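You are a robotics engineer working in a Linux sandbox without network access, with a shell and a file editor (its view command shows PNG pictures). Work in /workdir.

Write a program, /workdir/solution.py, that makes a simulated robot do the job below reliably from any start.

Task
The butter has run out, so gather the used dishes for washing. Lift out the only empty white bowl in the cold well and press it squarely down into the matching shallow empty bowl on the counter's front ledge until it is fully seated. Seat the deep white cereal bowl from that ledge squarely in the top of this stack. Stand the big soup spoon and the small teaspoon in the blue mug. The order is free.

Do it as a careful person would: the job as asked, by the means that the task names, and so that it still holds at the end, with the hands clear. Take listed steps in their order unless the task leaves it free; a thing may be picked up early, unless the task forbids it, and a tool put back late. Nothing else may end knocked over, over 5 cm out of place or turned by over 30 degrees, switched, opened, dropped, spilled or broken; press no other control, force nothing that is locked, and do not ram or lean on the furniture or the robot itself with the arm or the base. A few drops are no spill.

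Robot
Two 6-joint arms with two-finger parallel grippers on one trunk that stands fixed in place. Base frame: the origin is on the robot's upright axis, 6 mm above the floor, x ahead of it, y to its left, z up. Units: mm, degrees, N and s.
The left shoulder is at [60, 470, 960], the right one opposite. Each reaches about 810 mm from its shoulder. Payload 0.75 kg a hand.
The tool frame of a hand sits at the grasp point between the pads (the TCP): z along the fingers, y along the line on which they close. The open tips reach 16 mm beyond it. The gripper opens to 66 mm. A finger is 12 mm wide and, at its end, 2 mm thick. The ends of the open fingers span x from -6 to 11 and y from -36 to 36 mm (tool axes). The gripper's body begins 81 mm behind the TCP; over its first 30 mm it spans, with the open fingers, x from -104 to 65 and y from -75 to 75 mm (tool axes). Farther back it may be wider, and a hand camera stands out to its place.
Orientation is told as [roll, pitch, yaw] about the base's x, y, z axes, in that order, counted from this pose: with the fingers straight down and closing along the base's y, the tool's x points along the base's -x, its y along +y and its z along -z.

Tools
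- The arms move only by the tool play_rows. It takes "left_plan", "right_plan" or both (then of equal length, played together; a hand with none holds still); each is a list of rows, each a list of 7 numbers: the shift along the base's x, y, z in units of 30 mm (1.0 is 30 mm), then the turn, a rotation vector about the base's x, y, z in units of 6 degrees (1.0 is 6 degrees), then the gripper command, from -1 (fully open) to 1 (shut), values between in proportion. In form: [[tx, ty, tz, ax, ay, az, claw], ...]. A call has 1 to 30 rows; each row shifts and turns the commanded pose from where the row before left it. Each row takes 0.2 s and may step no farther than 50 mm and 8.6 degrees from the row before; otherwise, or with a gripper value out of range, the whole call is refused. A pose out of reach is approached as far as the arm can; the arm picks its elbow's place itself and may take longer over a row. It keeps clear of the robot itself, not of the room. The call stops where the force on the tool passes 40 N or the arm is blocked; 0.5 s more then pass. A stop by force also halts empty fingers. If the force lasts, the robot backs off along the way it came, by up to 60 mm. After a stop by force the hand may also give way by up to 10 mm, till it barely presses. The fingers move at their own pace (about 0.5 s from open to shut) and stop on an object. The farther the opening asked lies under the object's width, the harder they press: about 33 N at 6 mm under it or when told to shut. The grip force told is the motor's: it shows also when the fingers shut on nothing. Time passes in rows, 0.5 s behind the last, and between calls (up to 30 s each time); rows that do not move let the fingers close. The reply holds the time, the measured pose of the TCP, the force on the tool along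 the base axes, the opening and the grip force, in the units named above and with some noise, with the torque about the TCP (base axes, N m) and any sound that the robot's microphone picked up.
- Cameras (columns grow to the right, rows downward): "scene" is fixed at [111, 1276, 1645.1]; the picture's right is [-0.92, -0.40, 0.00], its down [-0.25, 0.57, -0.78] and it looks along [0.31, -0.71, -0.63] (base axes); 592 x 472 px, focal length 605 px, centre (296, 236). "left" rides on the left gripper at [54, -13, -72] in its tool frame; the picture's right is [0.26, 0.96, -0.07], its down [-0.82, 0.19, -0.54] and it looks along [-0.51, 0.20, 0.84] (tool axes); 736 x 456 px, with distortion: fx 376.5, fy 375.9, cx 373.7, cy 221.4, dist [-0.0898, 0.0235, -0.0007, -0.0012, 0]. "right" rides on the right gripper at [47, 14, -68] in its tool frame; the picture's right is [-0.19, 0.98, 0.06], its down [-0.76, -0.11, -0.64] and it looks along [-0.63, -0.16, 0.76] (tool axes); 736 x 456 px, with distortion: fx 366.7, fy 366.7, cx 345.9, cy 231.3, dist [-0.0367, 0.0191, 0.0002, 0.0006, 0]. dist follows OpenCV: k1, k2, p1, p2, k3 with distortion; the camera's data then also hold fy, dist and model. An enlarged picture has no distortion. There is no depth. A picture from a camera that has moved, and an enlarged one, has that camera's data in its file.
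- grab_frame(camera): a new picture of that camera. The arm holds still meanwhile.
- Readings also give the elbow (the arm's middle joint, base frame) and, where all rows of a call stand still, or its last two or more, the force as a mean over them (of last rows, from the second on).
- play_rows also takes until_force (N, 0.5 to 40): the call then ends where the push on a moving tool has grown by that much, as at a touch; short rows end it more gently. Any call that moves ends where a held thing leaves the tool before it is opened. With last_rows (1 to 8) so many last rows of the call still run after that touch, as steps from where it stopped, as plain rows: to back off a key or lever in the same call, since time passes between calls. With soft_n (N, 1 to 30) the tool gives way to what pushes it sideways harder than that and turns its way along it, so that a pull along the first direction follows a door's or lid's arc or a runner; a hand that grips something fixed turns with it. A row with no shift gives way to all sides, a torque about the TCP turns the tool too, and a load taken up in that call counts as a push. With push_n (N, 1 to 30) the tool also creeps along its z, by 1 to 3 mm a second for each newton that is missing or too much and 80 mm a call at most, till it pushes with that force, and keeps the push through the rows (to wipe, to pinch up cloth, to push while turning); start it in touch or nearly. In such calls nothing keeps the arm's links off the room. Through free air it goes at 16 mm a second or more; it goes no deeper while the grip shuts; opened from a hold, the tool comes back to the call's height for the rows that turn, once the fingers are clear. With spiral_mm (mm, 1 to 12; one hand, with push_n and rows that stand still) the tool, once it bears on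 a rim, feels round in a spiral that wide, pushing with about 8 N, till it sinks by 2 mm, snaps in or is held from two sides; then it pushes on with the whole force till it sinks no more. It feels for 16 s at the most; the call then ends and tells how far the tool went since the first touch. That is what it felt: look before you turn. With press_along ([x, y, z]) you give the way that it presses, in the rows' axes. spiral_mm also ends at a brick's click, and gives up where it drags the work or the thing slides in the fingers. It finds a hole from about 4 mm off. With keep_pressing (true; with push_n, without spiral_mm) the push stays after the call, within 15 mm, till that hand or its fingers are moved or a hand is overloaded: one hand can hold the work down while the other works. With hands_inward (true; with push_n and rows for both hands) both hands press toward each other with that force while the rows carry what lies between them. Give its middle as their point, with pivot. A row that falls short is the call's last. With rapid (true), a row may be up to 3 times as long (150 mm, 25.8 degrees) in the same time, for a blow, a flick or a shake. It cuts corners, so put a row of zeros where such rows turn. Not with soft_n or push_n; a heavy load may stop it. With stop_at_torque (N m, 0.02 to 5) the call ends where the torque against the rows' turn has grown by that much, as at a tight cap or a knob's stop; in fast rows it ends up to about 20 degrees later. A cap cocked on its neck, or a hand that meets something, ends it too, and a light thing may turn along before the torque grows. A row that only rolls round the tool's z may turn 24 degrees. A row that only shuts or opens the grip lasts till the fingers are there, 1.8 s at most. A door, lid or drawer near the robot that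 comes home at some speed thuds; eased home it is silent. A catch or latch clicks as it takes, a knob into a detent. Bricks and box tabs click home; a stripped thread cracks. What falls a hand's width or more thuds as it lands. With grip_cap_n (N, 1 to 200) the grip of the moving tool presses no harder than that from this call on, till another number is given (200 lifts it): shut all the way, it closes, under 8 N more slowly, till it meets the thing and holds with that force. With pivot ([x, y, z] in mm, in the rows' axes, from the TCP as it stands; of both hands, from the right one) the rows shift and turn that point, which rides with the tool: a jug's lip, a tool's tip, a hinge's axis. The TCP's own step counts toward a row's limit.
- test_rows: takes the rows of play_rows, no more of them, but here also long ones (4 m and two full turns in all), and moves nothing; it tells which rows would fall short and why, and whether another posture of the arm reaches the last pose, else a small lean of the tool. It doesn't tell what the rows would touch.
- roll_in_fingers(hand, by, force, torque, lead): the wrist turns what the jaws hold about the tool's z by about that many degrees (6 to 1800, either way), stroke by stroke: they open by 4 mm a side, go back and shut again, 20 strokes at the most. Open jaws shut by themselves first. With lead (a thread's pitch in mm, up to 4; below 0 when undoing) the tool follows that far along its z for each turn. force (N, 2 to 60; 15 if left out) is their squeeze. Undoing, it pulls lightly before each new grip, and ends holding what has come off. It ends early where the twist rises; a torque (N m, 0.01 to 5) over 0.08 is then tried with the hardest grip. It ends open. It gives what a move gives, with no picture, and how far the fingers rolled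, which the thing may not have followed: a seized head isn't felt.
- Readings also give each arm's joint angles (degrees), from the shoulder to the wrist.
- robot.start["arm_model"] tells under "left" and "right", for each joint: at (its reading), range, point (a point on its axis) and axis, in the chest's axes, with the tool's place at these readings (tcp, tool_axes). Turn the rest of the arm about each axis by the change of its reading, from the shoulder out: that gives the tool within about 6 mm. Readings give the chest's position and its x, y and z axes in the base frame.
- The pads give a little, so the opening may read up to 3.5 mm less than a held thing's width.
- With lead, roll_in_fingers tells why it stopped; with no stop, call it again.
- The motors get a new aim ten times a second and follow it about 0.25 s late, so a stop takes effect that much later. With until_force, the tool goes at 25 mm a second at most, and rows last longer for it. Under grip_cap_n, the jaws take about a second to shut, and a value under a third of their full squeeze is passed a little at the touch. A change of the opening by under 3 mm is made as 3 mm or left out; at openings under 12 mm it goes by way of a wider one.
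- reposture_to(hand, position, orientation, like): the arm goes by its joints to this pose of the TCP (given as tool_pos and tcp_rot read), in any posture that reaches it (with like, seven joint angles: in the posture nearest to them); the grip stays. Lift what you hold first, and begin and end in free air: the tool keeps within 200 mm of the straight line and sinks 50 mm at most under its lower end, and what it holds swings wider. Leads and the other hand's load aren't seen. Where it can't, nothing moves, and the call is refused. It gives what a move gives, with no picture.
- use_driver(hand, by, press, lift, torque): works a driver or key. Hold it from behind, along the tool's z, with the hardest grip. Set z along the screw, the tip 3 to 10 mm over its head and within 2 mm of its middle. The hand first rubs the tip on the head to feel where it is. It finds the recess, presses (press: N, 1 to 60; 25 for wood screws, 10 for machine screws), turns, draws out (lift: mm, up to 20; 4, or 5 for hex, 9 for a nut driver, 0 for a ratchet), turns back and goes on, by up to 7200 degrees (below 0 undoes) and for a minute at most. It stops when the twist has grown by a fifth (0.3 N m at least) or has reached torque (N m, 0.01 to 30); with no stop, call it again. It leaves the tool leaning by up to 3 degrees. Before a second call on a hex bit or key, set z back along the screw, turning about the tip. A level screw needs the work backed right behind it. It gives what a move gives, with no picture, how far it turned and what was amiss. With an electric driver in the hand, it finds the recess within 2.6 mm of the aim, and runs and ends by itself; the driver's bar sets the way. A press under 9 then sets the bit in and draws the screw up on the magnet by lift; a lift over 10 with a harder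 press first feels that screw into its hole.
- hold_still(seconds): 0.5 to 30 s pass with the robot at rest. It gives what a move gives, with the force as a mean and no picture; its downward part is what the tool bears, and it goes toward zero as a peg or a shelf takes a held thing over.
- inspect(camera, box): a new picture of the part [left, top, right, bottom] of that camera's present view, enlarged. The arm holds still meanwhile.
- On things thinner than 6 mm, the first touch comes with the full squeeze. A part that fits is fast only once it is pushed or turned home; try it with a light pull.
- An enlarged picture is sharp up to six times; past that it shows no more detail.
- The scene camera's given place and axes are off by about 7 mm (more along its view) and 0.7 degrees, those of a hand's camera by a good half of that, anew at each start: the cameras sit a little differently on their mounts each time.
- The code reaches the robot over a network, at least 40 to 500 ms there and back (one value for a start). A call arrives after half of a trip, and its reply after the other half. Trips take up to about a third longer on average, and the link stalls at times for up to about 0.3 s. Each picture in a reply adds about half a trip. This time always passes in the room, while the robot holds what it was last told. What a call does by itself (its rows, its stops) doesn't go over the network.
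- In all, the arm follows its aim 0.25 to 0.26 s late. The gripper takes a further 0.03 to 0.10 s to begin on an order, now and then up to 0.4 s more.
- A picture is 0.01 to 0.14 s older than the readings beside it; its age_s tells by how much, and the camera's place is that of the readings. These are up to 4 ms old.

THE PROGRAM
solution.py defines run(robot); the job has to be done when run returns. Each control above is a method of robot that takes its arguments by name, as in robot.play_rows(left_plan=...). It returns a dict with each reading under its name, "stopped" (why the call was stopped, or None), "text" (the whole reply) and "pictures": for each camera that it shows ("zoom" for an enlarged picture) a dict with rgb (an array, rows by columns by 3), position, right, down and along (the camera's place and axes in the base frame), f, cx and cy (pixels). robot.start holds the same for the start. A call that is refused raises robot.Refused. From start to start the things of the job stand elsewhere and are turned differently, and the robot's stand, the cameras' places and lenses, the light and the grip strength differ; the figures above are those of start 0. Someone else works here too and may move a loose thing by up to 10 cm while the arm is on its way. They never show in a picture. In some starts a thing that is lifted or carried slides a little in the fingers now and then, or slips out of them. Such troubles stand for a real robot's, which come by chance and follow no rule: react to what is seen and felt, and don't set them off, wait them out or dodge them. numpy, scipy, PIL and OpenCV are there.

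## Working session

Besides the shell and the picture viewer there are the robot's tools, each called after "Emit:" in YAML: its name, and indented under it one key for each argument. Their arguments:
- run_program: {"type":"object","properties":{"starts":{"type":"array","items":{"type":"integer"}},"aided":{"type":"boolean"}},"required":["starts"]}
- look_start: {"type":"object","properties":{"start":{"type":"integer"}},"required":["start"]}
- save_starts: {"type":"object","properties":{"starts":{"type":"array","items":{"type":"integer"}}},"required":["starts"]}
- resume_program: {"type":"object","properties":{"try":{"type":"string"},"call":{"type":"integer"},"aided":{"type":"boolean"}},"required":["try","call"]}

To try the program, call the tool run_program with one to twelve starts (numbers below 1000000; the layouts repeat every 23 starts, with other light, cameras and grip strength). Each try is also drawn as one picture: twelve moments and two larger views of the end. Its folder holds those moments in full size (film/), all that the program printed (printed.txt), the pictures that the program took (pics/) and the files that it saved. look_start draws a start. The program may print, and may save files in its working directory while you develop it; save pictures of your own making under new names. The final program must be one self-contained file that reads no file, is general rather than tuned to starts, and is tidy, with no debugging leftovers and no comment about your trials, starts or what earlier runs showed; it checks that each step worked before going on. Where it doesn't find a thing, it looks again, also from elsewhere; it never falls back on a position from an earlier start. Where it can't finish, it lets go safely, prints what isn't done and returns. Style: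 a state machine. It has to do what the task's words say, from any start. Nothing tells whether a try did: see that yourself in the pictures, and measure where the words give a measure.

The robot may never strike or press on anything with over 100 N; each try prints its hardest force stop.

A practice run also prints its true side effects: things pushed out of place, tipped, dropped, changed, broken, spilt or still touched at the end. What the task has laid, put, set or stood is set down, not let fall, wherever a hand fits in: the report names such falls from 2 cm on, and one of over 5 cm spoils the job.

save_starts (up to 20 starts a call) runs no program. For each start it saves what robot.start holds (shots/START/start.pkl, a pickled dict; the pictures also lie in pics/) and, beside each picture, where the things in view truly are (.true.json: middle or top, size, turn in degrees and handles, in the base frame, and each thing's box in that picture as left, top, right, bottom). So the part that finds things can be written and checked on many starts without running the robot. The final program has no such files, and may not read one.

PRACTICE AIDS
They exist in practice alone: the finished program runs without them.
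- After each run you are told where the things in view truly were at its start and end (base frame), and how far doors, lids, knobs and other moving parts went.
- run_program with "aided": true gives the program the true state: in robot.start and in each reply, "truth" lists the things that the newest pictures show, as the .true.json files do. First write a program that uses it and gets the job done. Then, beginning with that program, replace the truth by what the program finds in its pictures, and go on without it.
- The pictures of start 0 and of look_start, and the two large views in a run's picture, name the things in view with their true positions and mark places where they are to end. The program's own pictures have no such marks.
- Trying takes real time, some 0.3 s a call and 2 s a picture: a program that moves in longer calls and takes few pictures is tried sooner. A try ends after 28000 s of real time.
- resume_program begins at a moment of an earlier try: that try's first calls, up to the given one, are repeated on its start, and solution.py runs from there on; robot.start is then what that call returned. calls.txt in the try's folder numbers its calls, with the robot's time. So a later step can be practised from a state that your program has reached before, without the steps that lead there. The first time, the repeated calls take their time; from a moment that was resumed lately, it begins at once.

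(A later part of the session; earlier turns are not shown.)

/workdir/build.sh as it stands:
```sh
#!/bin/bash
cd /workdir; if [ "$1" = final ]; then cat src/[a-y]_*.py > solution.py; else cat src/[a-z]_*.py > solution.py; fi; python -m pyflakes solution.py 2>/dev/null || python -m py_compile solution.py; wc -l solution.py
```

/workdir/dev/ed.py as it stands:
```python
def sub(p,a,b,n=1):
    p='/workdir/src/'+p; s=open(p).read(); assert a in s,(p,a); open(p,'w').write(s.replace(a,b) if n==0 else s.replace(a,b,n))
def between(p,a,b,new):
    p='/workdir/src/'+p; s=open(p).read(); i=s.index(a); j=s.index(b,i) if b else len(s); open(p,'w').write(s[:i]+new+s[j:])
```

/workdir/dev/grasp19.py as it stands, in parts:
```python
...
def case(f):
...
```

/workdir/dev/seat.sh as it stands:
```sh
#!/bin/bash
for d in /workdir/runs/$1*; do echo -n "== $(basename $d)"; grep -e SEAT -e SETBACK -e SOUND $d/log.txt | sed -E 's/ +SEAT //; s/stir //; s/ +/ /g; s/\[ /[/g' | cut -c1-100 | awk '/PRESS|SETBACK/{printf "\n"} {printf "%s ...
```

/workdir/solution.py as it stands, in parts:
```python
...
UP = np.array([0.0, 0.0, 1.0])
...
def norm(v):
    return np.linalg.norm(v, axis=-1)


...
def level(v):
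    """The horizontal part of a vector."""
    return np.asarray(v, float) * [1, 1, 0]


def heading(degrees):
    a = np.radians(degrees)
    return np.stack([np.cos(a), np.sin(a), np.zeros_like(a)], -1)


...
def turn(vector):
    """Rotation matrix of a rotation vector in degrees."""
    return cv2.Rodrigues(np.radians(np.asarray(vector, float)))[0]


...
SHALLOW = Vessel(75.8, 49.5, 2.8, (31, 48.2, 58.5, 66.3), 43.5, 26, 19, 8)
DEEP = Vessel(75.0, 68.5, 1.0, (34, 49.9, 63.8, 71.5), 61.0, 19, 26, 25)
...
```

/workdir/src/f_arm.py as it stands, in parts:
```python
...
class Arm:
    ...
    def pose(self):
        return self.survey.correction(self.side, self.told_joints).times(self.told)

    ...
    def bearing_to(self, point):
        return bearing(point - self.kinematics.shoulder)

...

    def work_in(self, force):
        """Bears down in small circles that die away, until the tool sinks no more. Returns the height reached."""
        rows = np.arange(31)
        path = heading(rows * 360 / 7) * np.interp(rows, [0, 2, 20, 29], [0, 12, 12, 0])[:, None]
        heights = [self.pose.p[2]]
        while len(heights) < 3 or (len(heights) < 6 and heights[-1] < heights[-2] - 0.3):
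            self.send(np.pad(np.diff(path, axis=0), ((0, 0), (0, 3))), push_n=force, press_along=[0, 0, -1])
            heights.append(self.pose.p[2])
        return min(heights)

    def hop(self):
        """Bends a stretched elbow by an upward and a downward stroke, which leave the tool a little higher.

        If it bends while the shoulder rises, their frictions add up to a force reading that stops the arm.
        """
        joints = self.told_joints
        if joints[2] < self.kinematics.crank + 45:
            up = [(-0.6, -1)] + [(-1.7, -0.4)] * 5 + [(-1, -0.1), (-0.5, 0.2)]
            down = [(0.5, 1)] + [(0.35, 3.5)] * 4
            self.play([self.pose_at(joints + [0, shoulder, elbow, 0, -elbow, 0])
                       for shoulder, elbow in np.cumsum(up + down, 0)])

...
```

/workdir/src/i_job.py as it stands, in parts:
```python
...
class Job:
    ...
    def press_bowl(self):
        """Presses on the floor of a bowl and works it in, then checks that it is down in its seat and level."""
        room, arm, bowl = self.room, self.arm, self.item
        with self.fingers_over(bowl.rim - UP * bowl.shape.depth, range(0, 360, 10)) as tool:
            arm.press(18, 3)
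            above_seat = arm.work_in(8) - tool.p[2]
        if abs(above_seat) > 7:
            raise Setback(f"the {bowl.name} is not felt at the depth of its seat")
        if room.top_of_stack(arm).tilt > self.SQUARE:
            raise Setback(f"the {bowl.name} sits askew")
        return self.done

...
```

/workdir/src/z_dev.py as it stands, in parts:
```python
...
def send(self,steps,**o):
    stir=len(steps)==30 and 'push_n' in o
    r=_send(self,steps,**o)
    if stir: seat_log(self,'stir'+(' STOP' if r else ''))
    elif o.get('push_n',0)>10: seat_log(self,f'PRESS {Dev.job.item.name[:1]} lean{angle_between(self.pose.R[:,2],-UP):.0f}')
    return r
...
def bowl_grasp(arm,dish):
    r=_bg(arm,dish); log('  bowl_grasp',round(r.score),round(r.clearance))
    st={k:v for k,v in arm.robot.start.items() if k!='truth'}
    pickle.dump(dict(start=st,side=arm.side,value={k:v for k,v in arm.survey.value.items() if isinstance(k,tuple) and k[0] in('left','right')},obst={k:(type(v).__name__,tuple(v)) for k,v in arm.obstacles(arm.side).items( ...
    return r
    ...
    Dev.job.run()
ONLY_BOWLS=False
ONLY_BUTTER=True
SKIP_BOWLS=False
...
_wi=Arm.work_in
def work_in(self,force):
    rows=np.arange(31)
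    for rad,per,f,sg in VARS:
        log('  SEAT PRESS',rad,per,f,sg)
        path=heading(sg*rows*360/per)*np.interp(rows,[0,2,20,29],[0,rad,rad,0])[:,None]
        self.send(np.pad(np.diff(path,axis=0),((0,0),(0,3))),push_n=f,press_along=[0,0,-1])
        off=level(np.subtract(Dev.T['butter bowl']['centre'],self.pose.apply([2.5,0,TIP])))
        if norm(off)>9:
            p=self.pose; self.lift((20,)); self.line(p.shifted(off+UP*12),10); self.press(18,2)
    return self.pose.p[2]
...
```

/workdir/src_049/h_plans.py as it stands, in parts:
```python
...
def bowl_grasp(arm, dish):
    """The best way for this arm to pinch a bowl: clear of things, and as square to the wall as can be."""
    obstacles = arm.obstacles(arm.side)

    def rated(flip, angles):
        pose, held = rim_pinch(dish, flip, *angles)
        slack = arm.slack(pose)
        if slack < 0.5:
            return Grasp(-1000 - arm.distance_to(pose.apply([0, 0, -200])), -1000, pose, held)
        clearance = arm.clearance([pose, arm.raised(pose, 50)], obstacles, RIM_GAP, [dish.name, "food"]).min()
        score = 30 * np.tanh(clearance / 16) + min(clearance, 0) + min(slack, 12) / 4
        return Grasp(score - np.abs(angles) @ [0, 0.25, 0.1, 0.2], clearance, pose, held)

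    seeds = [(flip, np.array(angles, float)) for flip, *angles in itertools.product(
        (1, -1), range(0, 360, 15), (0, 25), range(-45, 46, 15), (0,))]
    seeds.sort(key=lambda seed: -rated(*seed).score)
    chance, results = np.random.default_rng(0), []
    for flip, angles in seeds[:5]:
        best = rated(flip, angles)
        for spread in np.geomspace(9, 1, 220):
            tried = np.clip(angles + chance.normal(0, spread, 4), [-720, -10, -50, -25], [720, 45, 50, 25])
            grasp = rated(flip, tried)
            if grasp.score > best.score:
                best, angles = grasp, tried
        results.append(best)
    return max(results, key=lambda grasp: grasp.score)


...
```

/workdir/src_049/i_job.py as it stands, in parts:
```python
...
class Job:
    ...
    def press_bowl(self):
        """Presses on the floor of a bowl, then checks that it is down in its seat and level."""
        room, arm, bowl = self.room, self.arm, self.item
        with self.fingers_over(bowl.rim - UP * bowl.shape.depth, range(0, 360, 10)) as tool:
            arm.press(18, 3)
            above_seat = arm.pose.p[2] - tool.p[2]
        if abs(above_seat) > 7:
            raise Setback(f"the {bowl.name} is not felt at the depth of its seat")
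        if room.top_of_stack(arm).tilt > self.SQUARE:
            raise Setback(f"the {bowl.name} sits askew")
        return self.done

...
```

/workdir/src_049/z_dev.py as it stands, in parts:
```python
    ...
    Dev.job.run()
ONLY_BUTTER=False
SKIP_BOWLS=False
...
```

```bash
cd /workdir && python - <<'E'
import sys; sys.path.insert(0,'dev')
from ed import *
between('f_arm.py','    def work_in(','    def hop(','''    def work_in(self, force):
        """Bears down in flat loops that die away, until the tool sinks no more. Returns the height reached."""
        rows = np.arange(31)
        loops = heading(rows * 360 / 7) * [6, 20, 0] * np.interp(rows, [0, 2, 20, 29], [0, 1, 1, 0])[:, None]
        shifts = np.diff(loops, axis=0) @ turn(UP * self.bearing_to(self.pose.p)).T
        heights = [self.pose.p[2]]
        while len(heights) < 3 or (len(heights) < 6 and heights[-1] < heights[-2] - 0.25):
            self.send(np.pad(shifts, ((0, 0), (0, 3))), push_n=force, press_along=[0, 0, -1])
            heights.append(self.pose.p[2])
        return min(heights)

''')
sub('i_job.py','''        """Presses on the floor of a bowl and works it in, then checks that it is down in its seat and level."""''','''        """Presses on the floor of a bowl, then checks that it is down in its seat and level.

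        Matching bowls bear on each other by their walls and can bind just short of the seat, so they are worked in.
        """''')
sub('i_job.py','''            above_seat = arm.work_in(8) - tool.p[2]
        if abs(above_seat) > 7:''','''            reached = arm.work_in(8) if bowl is room.butter else arm.pose.p[2]
        if abs(reached - tool.p[2]) > 7:''')
sub('h_plans.py','(0, 25), range(-45, 46, 15)','(0, 25, 45), range(-45, 46, 15)')
sub('h_plans.py','in seeds[:5]:','in seeds[:8]:')
between('z_dev.py','\nVARS=',None,'')
sub('z_dev.py','ONLY_BUTTER=True','ONLY_BUTTER=False'); sub('z_dev.py','ONLY_BOWLS=False','ONLY_BOWLS=True')
E
./build.sh final; cp solution.py /tmp/solnew.py; python dev/lint.py; cat > dev/grasp20.py <<'E'
from grasp19 import *
sys.path.insert(0,'/tmp'); import solnew
for f in sorted(sum([glob.glob(f'/workdir/runs/{a}*/g*.pkl') for a in sys.argv[1:]],[])):
    arm,D,ob,G=case(f); D.shape=DEEP if 'cereal' in D.name else SHALLOW
    if 'cereal' in D.name: continue
    a,b=bowl_grasp(arm,D),solnew.bowl_grasp(arm,D); print(f[23:-9],f'{a.score:.0f}/{a.clearance:.0f} -> {b.score:.0f}/{b.clearance:.0f} d{norm(a.pose.p-b.pose.p):.0f}',end='; ')
E
(cd dev; python grasp20.py 056); ./build.sh
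```

```text
2175 solution.py
no doc: ['run']
2176 lines
151 23/17 -> 23/17 d0; 157 -33/-11 -> 6/15 d94; 157 -33/-11 -> 6/16 d95; 157 -33/-11 -> 4/11 d100; 157 -33/-11 -> 4/11 d100; 157 -33/-11 -> 3/10 d100; 157 -2/7 -> 3/10 d6; 79 25/33 -> 25/34 d1; 2327 solution.py
```

Emit:
run_program:
  starts: [157,89,77,78,75,69]
  aided: true

```text
start 157: the program ran to its end; ended at 198 s after 102 calls; force stops 1, the hardest at 40 N; side effects: none; picture: runs/060_start157/film.png
truly, at the start (base frame, mm): butter bowl middle [690.0, 643.0, 797.0], turned -87.0 degrees; spare bowl top [518.0, 607.0, 912.0], turned -78.0 degrees; cereal bowl middle [508.0, 803.0, 940.0], turned -88.0 degrees; butter bowl top [690.0, 643.0, 778.0], turned -87.0 degrees; soup spoon middle [341.0, 442.0, 916.0], turned -92.0 degrees; teaspoon middle [452.0, 169.0, 913.0], turned -78.0 degrees; tumbler middle [506.0, -586.0, 949.0], turned -93.0 degrees; tumbler middle [501.0, -696.0, 949.0], turned -93.0 degrees; mug middle [604.0, -431.0, 954.0], turned -113.0 degrees; cold well thermostat middle [325.0, 850.0, 796.0], turned to -25.0 degrees (shut -75.0, open 75.0); lid middle [459.0, -876.0, 1111.0], turned to -0.0 degrees (shut 0.0, open 82.0); orange juice paddle middle [693.0, -666.0, 1081.0], turned to -0.0 degrees (shut 0.0, open 22.0)
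truly, at the end (base frame, mm): butter bowl middle [515.0, 611.0, 940.0], turned 123.0 degrees; spare bowl top [515.0, 611.0, 912.0], turned -77.0 degrees; cereal bowl middle [515.0, 612.0, 955.0], turned -63.0 degrees; butter bowl top [515.0, 611.0, 921.0], turned 123.0 degrees; soup spoon middle [341.0, 442.0, 916.0], turned -92.0 degrees; teaspoon middle [452.0, 169.0, 913.0], turned -78.0 degrees; mug middle [503.0, 425.0, 954.0], turned 172.0 degrees; tumbler middle [506.0, -586.0, 949.0], turned -93.0 degrees; spare bowl middle [515.0, 611.0, 931.0], turned -77.0 degrees; tumbler middle [501.0, -696.0, 949.0], turned -93.0 degrees; mug middle [604.0, -431.0, 954.0], turned -113.0 degrees; lid middle [459.0, -876.0, 1111.0], turned to -0.0 degrees (shut 0.0, open 82.0); orange juice paddle middle [693.0, -666.0, 1081.0], turned to -0.0 degrees (shut 0.0, open 22.0)
truly, parts that move: cold well thermostat turns from -75 (shut) to 75 (open) degrees: -25 at the start, -25 to -25 on the way, -25 at the end; lid turns from 0 (shut) to 82 (open) degrees: -0 at the start, -0 to -0 on the way, -0 at the end; orange juice paddle turns from 0 (shut) to 22 (open) degrees: -0 at the start, -0 to -0 on the way, -0 at the end
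All done.

start 89: the program ran to its end; ended at 240 s after 106 calls; force stops 4, the hardest at 40 N; side effects: butter bowl was dropped, not set down; butter bowl was not pressed home; picture: runs/060_start89/film.png
truly, at the start (base frame, mm): butter bowl middle [608.0, 589.0, 799.0], turned -89.0 degrees; spare bowl top [404.0, 543.0, 914.0], turned -87.0 degrees; cereal bowl middle [410.0, 727.0, 942.0], turned 173.0 degrees; butter bowl top [608.0, 589.0, 780.0], turned -89.0 degrees; soup spoon middle [319.0, 357.0, 917.0], turned 73.0 degrees; teaspoon middle [339.0, 189.0, 915.0], turned -95.0 degrees; mug middle [436.0, 314.0, 955.0], turned -108.0 degrees; spare bowl middle [404.0, 543.0, 933.0], turned -87.0 degrees; tumbler middle [574.0, -659.0, 957.0], turned -85.0 degrees; mug middle [651.0, -492.0, 955.0], turned -105.0 degrees; foil lid middle [572.0, 394.0, 835.0], its own corners [[544.0, 387.0, 837.0], [584.0, 366.0, 844.0], [600.0, 400.0, 834.0], [561.0, 419.0, 827.0]], 100% lying open; foil lid middle [588.0, 437.0, 839.0], its own corners [[564.0, 434.0, 824.0], [581.0, 419.0, 864.0], [613.0, 441.0, 855.0], [595.0, 454.0, 817.0]], 64% lying open; cream cheese portion middle [592.0, 431.0, 835.0], turned -38.0 degrees; foil lid middle [601.0, 399.0, 836.0], its own corners [[592.0, 383.0, 858.0], [612.0, 423.0, 852.0], [611.0, 415.0, 814.0], [591.0, 377.0, 821.0]], 21% lying open; cream cheese portion middle [609.0, 395.0, 836.0], turned 62.0 degrees; foil lid middle [585.0, 467.0, 833.0], its own corners [[563.0, 485.0, 827.0], [572.0, 440.0, 824.0], [607.0, 450.0, 840.0], [596.0, 492.0, 842.0]], 100% lying open
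truly, at the end (base frame, mm): butter bowl middle [718.0, 633.0, 823.0], turned -106.0 degrees; spare bowl top [405.0, 544.0, 914.0], turned -88.0 degrees; cereal bowl middle [405.0, 544.0, 948.0], turned 143.0 degrees; butter bowl top [716.0, 634.0, 842.0], turned -106.0 degrees; soup spoon middle [319.0, 357.0, 917.0], turned 73.0 degrees; teaspoon middle [339.0, 189.0, 915.0], turned -95.0 degrees; spare bowl middle [405.0, 544.0, 933.0], turned -88.0 degrees; mug middle [436.0, 314.0, 955.0], turned -108.0 degrees; tumbler middle [574.0, -659.0, 957.0], turned -85.0 degrees; mug middle [651.0, -492.0, 955.0], turned -105.0 degrees; foil lid middle [572.0, 394.0, 835.0], its own corners [[544.0, 387.0, 837.0], [584.0, 366.0, 844.0], [600.0, 400.0, 833.0], [561.0, 419.0, 827.0]], 100% lying open; foil lid middle [588.0, 438.0, 839.0], its own corners [[564.0, 435.0, 824.0], [580.0, 420.0, 863.0], [613.0, 441.0, 854.0], [595.0, 455.0, 817.0]], 66% lying open; foil lid middle [585.0, 467.0, 833.0], its own corners [[563.0, 485.0, 827.0], [572.0, 441.0, 824.0], [607.0, 450.0, 840.0], [597.0, 492.0, 842.0]], 100% lying open; cream cheese portion middle [591.0, 432.0, 835.0], turned -40.0 degrees; cream cheese portion middle [588.0, 468.0, 826.0], turned -77.0 degrees; foil lid middle [601.0, 399.0, 836.0], its own corners [[592.0, 383.0, 858.0], [612.0, 423.0, 852.0], [611.0, 415.0, 814.0], [591.0, 377.0, 821.0]], 21% lying open
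truly, parts that move: cold well thermostat turns from -75 (shut) to 75 (open) degrees: -25 at the start, -25 to -25 on the way, -25 at the end
Setback: the left hand has lost its hold
All done.

start 77: the program ran to its end; ended at 217 s after 136 calls; force stops 9, the hardest at 40 N; side effects: none; picture: runs/060_start77/film.png
truly, at the start (base frame, mm): butter bowl middle [707.0, 335.0, 781.0], turned -89.0 degrees; spare bowl top [506.0, 290.0, 896.0], turned -90.0 degrees; cereal bowl middle [536.0, 475.0, 924.0], turned -101.0 degrees; butter bowl top [707.0, 335.0, 762.0], turned -89.0 degrees; soup spoon middle [517.0, -135.0, 899.0], turned 77.0 degrees; teaspoon middle [379.0, 11.0, 897.0], turned -81.0 degrees; spare bowl middle [506.0, 290.0, 915.0], turned -90.0 degrees; mug middle [539.0, 134.0, 937.0], turned -105.0 degrees; cold well thermostat middle [344.0, 539.0, 780.0], turned to -25.0 degrees (shut -75.0, open 75.0); kitchen scale tare button middle [640.0, -454.0, 909.0], slid to -0.0 (shut 0.0, open 2.0); foil lid middle [678.0, 213.0, 815.0], its own corners [[659.0, 234.0, 809.0], [662.0, 189.0, 806.0], [698.0, 193.0, 822.0], [693.0, 236.0, 824.0]], 100% lying open; foil lid middle [678.0, 183.0, 822.0], its own corners [[653.0, 184.0, 806.0], [668.0, 166.0, 846.0], [702.0, 183.0, 837.0], [687.0, 199.0, 799.0]], 64% lying open; cream cheese portion middle [682.0, 214.0, 808.0], turned -84.0 degrees; glass cupboard drawer middle [498.0, -518.0, 770.0], slid to 0.0 (shut 0.0, open 475.0); foil lid middle [655.0, 142.0, 817.0], its own corners [[627.0, 140.0, 819.0], [663.0, 114.0, 827.0], [684.0, 145.0, 816.0], [648.0, 169.0, 809.0]], 100% lying open
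truly, at the end (base frame, mm): butter bowl middle [503.0, 290.0, 923.0], turned -10.0 degrees; spare bowl top [503.0, 290.0, 896.0], turned -90.0 degrees; cereal bowl middle [504.0, 291.0, 939.0], turned 110.0 degrees; butter bowl top [503.0, 290.0, 905.0], turned -10.0 degrees; soup spoon middle [517.0, -135.0, 899.0], turned 77.0 degrees; teaspoon middle [379.0, 11.0, 897.0], turned -81.0 degrees; spare bowl middle [503.0, 290.0, 915.0], turned -90.0 degrees; kitchen scale tare button middle [640.0, -454.0, 909.0], slid to -0.0 (shut 0.0, open 2.0); glass cupboard drawer middle [498.0, -518.0, 770.0], slid to 0.0 (shut 0.0, open 475.0)
truly, parts that move: cold well thermostat turns from -75 (shut) to 75 (open) degrees: -25 at the start, -25 to -25 on the way, -25 at the end; kitchen scale tare button slides from 0 (shut) to 2 (open) mm: -0 at the start, -0 to -0 on the way, -0 at the end; glass cupboard drawer slides from 0 (shut) to 475 (open) mm: 0 at the start, 0 to 0 on the way, 0 at the end
Setback: the cereal bowl is not seen where it was
All done.

start 78: the program ran to its end; ended at 185 s after 118 calls; force stops 5, the hardest at 40 N; side effects: none; picture: runs/060_start78/film.png
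truly, at the start (base frame, mm): butter bowl middle [748.0, 486.0, 794.0], turned -95.0 degrees; spare bowl top [562.0, 470.0, 909.0], turned -86.0 degrees; cereal bowl middle [612.0, 646.0, 937.0], turned 80.0 degrees; butter bowl top [748.0, 486.0, 775.0], turned -95.0 degrees; soup spoon middle [406.0, 224.0, 912.0], turned -99.0 degrees; teaspoon middle [538.0, 80.0, 910.0], turned 165.0 degrees; mug middle [537.0, 307.0, 950.0], turned -26.0 degrees; spare bowl middle [562.0, 470.0, 928.0], turned -86.0 degrees; mug middle [578.0, -581.0, 950.0], turned -117.0 degrees; fridge switch middle [341.0, 282.0, 795.0], turned to 10.0 degrees (shut -10.0, open 10.0); tumbler middle [470.0, -730.0, 945.0], turned -97.0 degrees; kitchen scale tare button middle [572.0, -280.0, 922.0], slid to -0.0 (shut 0.0, open 2.0); cold well thermostat middle [384.0, 715.0, 793.0], turned to -25.0 degrees (shut -75.0, open 75.0); fridge thermostat middle [323.0, 198.0, 793.0], turned to -25.0 degrees (shut -75.0, open 75.0)
truly, at the end (base frame, mm): butter bowl middle [564.0, 469.0, 938.0], turned -55.0 degrees; cereal bowl middle [564.0, 469.0, 954.0], turned 50.0 degrees; soup spoon middle [406.0, 224.0, 912.0], turned -99.0 degrees; teaspoon middle [538.0, 80.0, 910.0], turned 165.0 degrees; mug middle [537.0, 307.0, 950.0], turned -26.0 degrees; spare bowl middle [564.0, 469.0, 928.0], turned -86.0 degrees; mug middle [578.0, -581.0, 950.0], turned -117.0 degrees; tumbler middle [470.0, -730.0, 945.0], turned -97.0 degrees; kitchen scale tare button middle [572.0, -280.0, 922.0], slid to -0.0 (shut 0.0, open 2.0)
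truly, parts that move: fridge switch turns from -10 (shut) to 10 (open) degrees: 10 at the start, 10 to 10 on the way, 10 at the end; kitchen scale tare button slides from 0 (shut) to 2 (open) mm: -0 at the start, -0 to -0 on the way, -0 at the end; cold well thermostat turns from -75 (shut) to 75 (open) degrees: -25 at the start, -25 to -25 on the way, -25 at the end; fridge thermostat turns from -75 (shut) to 75 (open) degrees: -25 at the start, -25 to -25 on the way, -25 at the end
All done.

start 75: the program ran to its end; ended at 184 s after 114 calls; force stops 1, the hardest at 40 N; side effects: spare bowl was pushed out of place; picture: runs/060_start75/film.png
truly, at the start (base frame, mm): butter bowl middle [630.0, -377.0, 781.0], turned -93.0 degrees; spare bowl top [450.0, -391.0, 896.0], turned 177.0 degrees; cereal bowl middle [454.0, -211.0, 924.0], turned 170.0 degrees; butter bowl top [630.0, -377.0, 762.0], turned -93.0 degrees; soup spoon middle [299.0, -456.0, 899.0], turned 79.0 degrees; mug top [412.0, -619.0, 897.0], turned -40.0 degrees; teaspoon middle [378.0, -808.0, 897.0], turned 0.0 degrees; mug middle [426.0, -630.0, 938.0], turned -40.0 degrees; spare bowl middle [450.0, -391.0, 915.0], turned 177.0 degrees; side plate middle [396.0, 255.0, 931.0], turned -127.0 degrees; side plate middle [397.0, 255.0, 925.0], turned -132.0 degrees; side plate middle [396.0, 255.0, 919.0], turned -120.0 degrees; side plate middle [397.0, 255.0, 912.0], turned -120.0 degrees; side plate middle [397.0, 255.0, 906.0], turned -126.0 degrees; side plate middle [396.0, 255.0, 900.0], turned -140.0 degrees; foil lid middle [569.0, -567.0, 818.0], its own corners [[540.0, -569.0, 819.0], [576.0, -596.0, 827.0], [598.0, -565.0, 816.0], [562.0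, -540.0, 810.0]], 100% lying open
truly, at the end (base frame, mm): butter bowl middle [450.0, -424.0, 923.0], turned -90.0 degrees; spare bowl top [450.0, -424.0, 896.0], turned -150.0 degrees; cereal bowl middle [451.0, -425.0, 939.0], turned 10.0 degrees; butter bowl top [450.0, -424.0, 905.0], turned -90.0 degrees; soup spoon middle [299.0, -456.0, 899.0], turned 79.0 degrees; mug top [412.0, -619.0, 897.0], turned -40.0 degrees; teaspoon middle [378.0, -808.0, 897.0], turned 0.0 degrees; spare bowl middle [450.0, -424.0, 915.0], turned -150.0 degrees; mug middle [426.0, -630.0, 938.0], turned -40.0 degrees; side plate middle [396.0, 255.0, 931.0], turned -127.0 degrees; side plate middle [397.0, 255.0, 925.0], turned -132.0 degrees; side plate middle [396.0, 255.0, 919.0], turned -120.0 degrees; side plate middle [397.0, 255.0, 912.0], turned -120.0 degrees; side plate middle [397.0, 255.0, 906.0], turned -126.0 degrees; side plate middle [396.0, 255.0, 900.0], turned -140.0 degrees; fridge thermostat middle [222.0, -683.0, 780.0], turned to -25.0 degrees (shut -75.0, open 75.0)
truly, parts that move: fridge thermostat turns from -75 (shut) to 75 (open) degrees: -25 at the start, -25 to -25 on the way, -25 at the end
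All done.

start 69: the program ran to its end; ended at 208 s after 100 calls; force stops 0; side effects: none; picture: runs/060_start69/film.png
truly, at the start (base frame, mm): butter bowl middle [557.0, 789.0, 785.0], turned -49.0 degrees; spare bowl top [418.0, 620.0, 900.0], turned -54.0 degrees; cereal bowl middle [319.0, 795.0, 928.0], turned 67.0 degrees; butter bowl top [557.0, 789.0, 766.0], turned -49.0 degrees; soup spoon middle [385.0, 460.0, 903.0], turned 122.0 degrees; teaspoon middle [684.0, 271.0, 901.0], turned 113.0 degrees; mug middle [523.0, 513.0, 941.0], turned -17.0 degrees; spare bowl middle [418.0, 620.0, 919.0], turned -54.0 degrees; fridge switch middle [425.0, 352.0, 786.0], turned to 10.0 degrees (shut -10.0, open 10.0)
truly, at the end (base frame, mm): butter bowl middle [414.0, 623.0, 927.0], turned -8.0 degrees; spare bowl top [414.0, 623.0, 900.0], turned -48.0 degrees; cereal bowl middle [415.0, 624.0, 943.0], turned -66.0 degrees; butter bowl top [414.0, 623.0, 908.0], turned -8.0 degrees; soup spoon middle [385.0, 460.0, 903.0], turned 122.0 degrees; teaspoon middle [684.0, 271.0, 901.0], turned 113.0 degrees; spare bowl middle [414.0, 623.0, 919.0], turned -48.0 degrees; mug middle [523.0, 513.0, 941.0], turned -17.0 degrees
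truly, parts that move: fridge switch turns from -10 (shut) to 10 (open) degrees: 10 at the start, 10 to 10 on the way, 10 at the end
All done.
```

```bash
cd /workdir && ./build.sh final; dev/seat.sh 060; grep -m1 bowl_grasp runs/060*/log.txt; cd dev; python grasp20.py 060
```

```text
2175 solution.py
== 060_start157
PRESS b lean1 z940.7 th-7/11t0 base[513 607]y-78; z940.6 th-7/11t0 base[514 608]y-77; z940.4 th-6/11t0 base[515 611]y-77; 
PRESS c lean1 z947.0 th0/9t0 C[1 1 15]t0 base[515 611]y-77; 
== 060_start69
PRESS b lean1 z926.8 th7/10t0 base[411 622]y-51; z925.2 th0/8t0 base[413 622]y-50; z925.1 th0/8t0 base[414 623]y-48; 
PRESS c lean1 z932.8 th0/8t0 C[1 1 16]t0 base[414 623]y-48; 
== 060_start75
PRESS b lean1 z925.3 th0/8t0 base[450 -394]y179; z925.4 th0/8t0 base[454 -391]y-180; z925.5 th0/9t0 base[456 -389]y-179; 
PRESS c lean1 z933.3 th0/8t0 C[1 -1 16]t0 base[450 -424]y-150; 
== 060_start77
PRESS b lean1 z924.9 th0/8t0 base[500 291]y-90; z925.0 th0/8t0 base[501 291]y-90; z925.1 th0/8t0 base[503 290]y-90; 
SETBACK Setback('the cereal bowl is not seen where it was'); 
PRESS c lean1 z932.9 th0/8t0 C[1 1 16]t0 base[503 290]y-90; 
== 060_start78
PRESS b lean1 z940.6 th-9/10t0 base[562 470]y-86; z940.6 th-9/10t0 base[563 469]y-86; z940.6 th-9/10t0 base[564 469]y-86; 
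PRESS c lean4 z948.7 th-9/10t0 C[0 0 16]t0 base[564 469]y-86; 
== 060_start89
SETBACK Setback('the left hand has lost its hold'); 
PRESS b lean1 z931.3 th3/-110t173 base[403 543]y-89; z931.6 th3/-110t173 base[405 545]y-89; z931.4 th2/-110t173 base[404 544]y-88; z931.3 th2/-110t173 base[404 544]y-88; 
PRESS c lean1 z939.7 th2/-110t173 C[-313 -89 125]t0 base[405 544]y-88; 
runs/060_start157/log.txt:  bowl_grasp 6 15
runs/060_start69/log.txt:  bowl_grasp 29 26
runs/060_start75/log.txt:  bowl_grasp 21 34
runs/060_start77/log.txt:  bowl_grasp 8 9
runs/060_start78/log.txt:  bowl_grasp -11 2
runs/060_start89/log.txt:  bowl_grasp 29 28
157 -33/-11 -> 6/15 d94; 69 29/26 -> 29/26 d0; 75 21/33 -> 21/34 d0; 77 8/11 -> 8/9 d3; 78 -11/1 -> -11/2 d0; 89 29/28 -> 29/28 d0; 
```

```bash
cd /workdir && ls && ls runs | tail -20 && cat build.sh && wc -l src/*.py && diff -r src src_049 | head -150
```

```text
__pycache__
build.sh
dev
pics
runs
shots
solution.py
solution_025.py
solution_042.py
solution_049.py
src
src_012
src_015
src_016
src_019
src_022
src_024
src_032
src_035
src_042
src_049
src_hop
start0
view
055_start135
055_start142
055_start145
055_start147
055_start151
055_start156
055_start157
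055_start96
056_start151
056_start157
056_start79
057_start77
058_start157
059_start151
060_start157
060_start69
060_start75
060_start77
060_start78
060_start89
#!/bin/bash
cd /workdir; if [ "$1" = final ]; then cat src/[a-y]_*.py > solution.py; else cat src/[a-z]_*.py > solution.py; fi; python -m pyflakes solution.py 2>/dev/null || python -m py_compile solution.py; wc -l solution.py
   171 src/a_geometry.py
   145 src/b_pictures.py
   179 src/c_vessels.py
   147 src/d_spoons.py
   198 src/e_world.py
   287 src/f_arm.py
   478 src/g_room.py
   202 src/h_plans.py
   368 src/i_job.py
   152 src/z_dev.py
  2327 total
diff -r src/f_arm.py src_049/f_arm.py
169,179d168
<     def work_in(self, force):
<         """Bears down in flat loops that die away, until the tool sinks no more. Returns the height reached."""
<         rows = np.arange(31)
<         loops = heading(rows * 360 / 7) * [6, 20, 0] * np.interp(rows, [0, 2, 20, 29], [0, 1, 1, 0])[:, None]
<         shifts = np.diff(loops, axis=0) @ turn(UP * self.bearing_to(self.pose.p)).T
<         heights = [self.pose.p[2]]
<         while len(heights) < 3 or (len(heights) < 6 and heights[-1] < heights[-2] - 0.25):
<             self.send(np.pad(shifts, ((0, 0), (0, 3))), push_n=force, press_along=[0, 0, -1])
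<             heights.append(self.pose.p[2])
<         return min(heights)
< 
diff -r src/h_plans.py src_049/h_plans.py
42c42
<         (1, -1), range(0, 360, 15), (0, 25, 45), range(-45, 46, 15), (0,))]
---
>         (1, -1), range(0, 360, 15), (0, 25), range(-45, 46, 15), (0,))]
45c45
<     for flip, angles in seeds[:8]:
---
>     for flip, angles in seeds[:5]:
diff -r src/i_job.py src_049/i_job.py
188,191c188
<         """Presses on the floor of a bowl, then checks that it is down in its seat and level.
< 
<         Matching bowls bear on each other by their walls and can bind just short of the seat, so they are worked in.
<         """
---
>         """Presses on the floor of a bowl, then checks that it is down in its seat and level."""
195,196c192,193
<             reached = arm.work_in(8) if bowl is room.butter else arm.pose.p[2]
<         if abs(reached - tool.p[2]) > 7:
---
>             above_seat = arm.pose.p[2] - tool.p[2]
>         if abs(above_seat) > 7:
diff -r src/z_dev.py src_049/z_dev.py
94,114d93
< _send=Arm.send
< def seat_log(arm,tag):
<     arm.robot.grab_frame(camera='scene')
<     if not all(n in Dev.fresh for n in ('butter bowl','spare bowl')): arm.robot.grab_frame(camera=arm.side)
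<     b,s,c=(Dev.T.get(n+' bowl') for n in ('butter','spare','cereal'))
<     stale='' if all(n in Dev.fresh for n in ('butter bowl','spare bowl')) else ' STALE'
<     top=f" C{np.subtract(c['centre'],b['centre']).astype(int)}t{c['tilt']}" if Dev.job.item.name=='cereal bowl' else ''
<     log('  SEAT',tag,f"z{arm.pose.p[2]:.1f} th{(b['yaw']-s['yaw']+10)%20-10:.0f}/{b['centre'][2]-s['centre'][2]:.0f}t{b['tilt']}{top} base{np.array(s['centre'][:2],int)}y{s['yaw']:.0f}{stale}")
< def send(self,steps,**o):
<     stir=len(steps)==30 and 'push_n' in o
<     r=_send(self,steps,**o)
<     if stir: seat_log(self,'stir'+(' STOP' if r else ''))
<     elif o.get('push_n',0)>10: seat_log(self,f'PRESS {Dev.job.item.name[:1]} lean{angle_between(self.pose.R[:,2],-UP):.0f}')
<     return r
< Arm.send=send
< _bg=bowl_grasp
< def bowl_grasp(arm,dish):
<     r=_bg(arm,dish); log('  bowl_grasp',round(r.score),round(r.clearance))
<     st={k:v for k,v in arm.robot.start.items() if k!='truth'}
<     pickle.dump(dict(start=st,side=arm.side,value={k:v for k,v in arm.survey.value.items() if isinstance(k,tuple) and k[0] in('left','right')},obst={k:(type(v).__name__,tuple(v)) for k,v in arm.obstacles(arm.side).items()},pose=tuple(dish.pose),name=dish.name),open(f'g{Dev.calls:03d}.pkl','wb'))
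<     return r
136,137d114
<     if ONLY_BOWLS:
<         for k in Dev.job.room.spoons: del Dev.job.todo[k]
139d115
< ONLY_BOWLS=True
```

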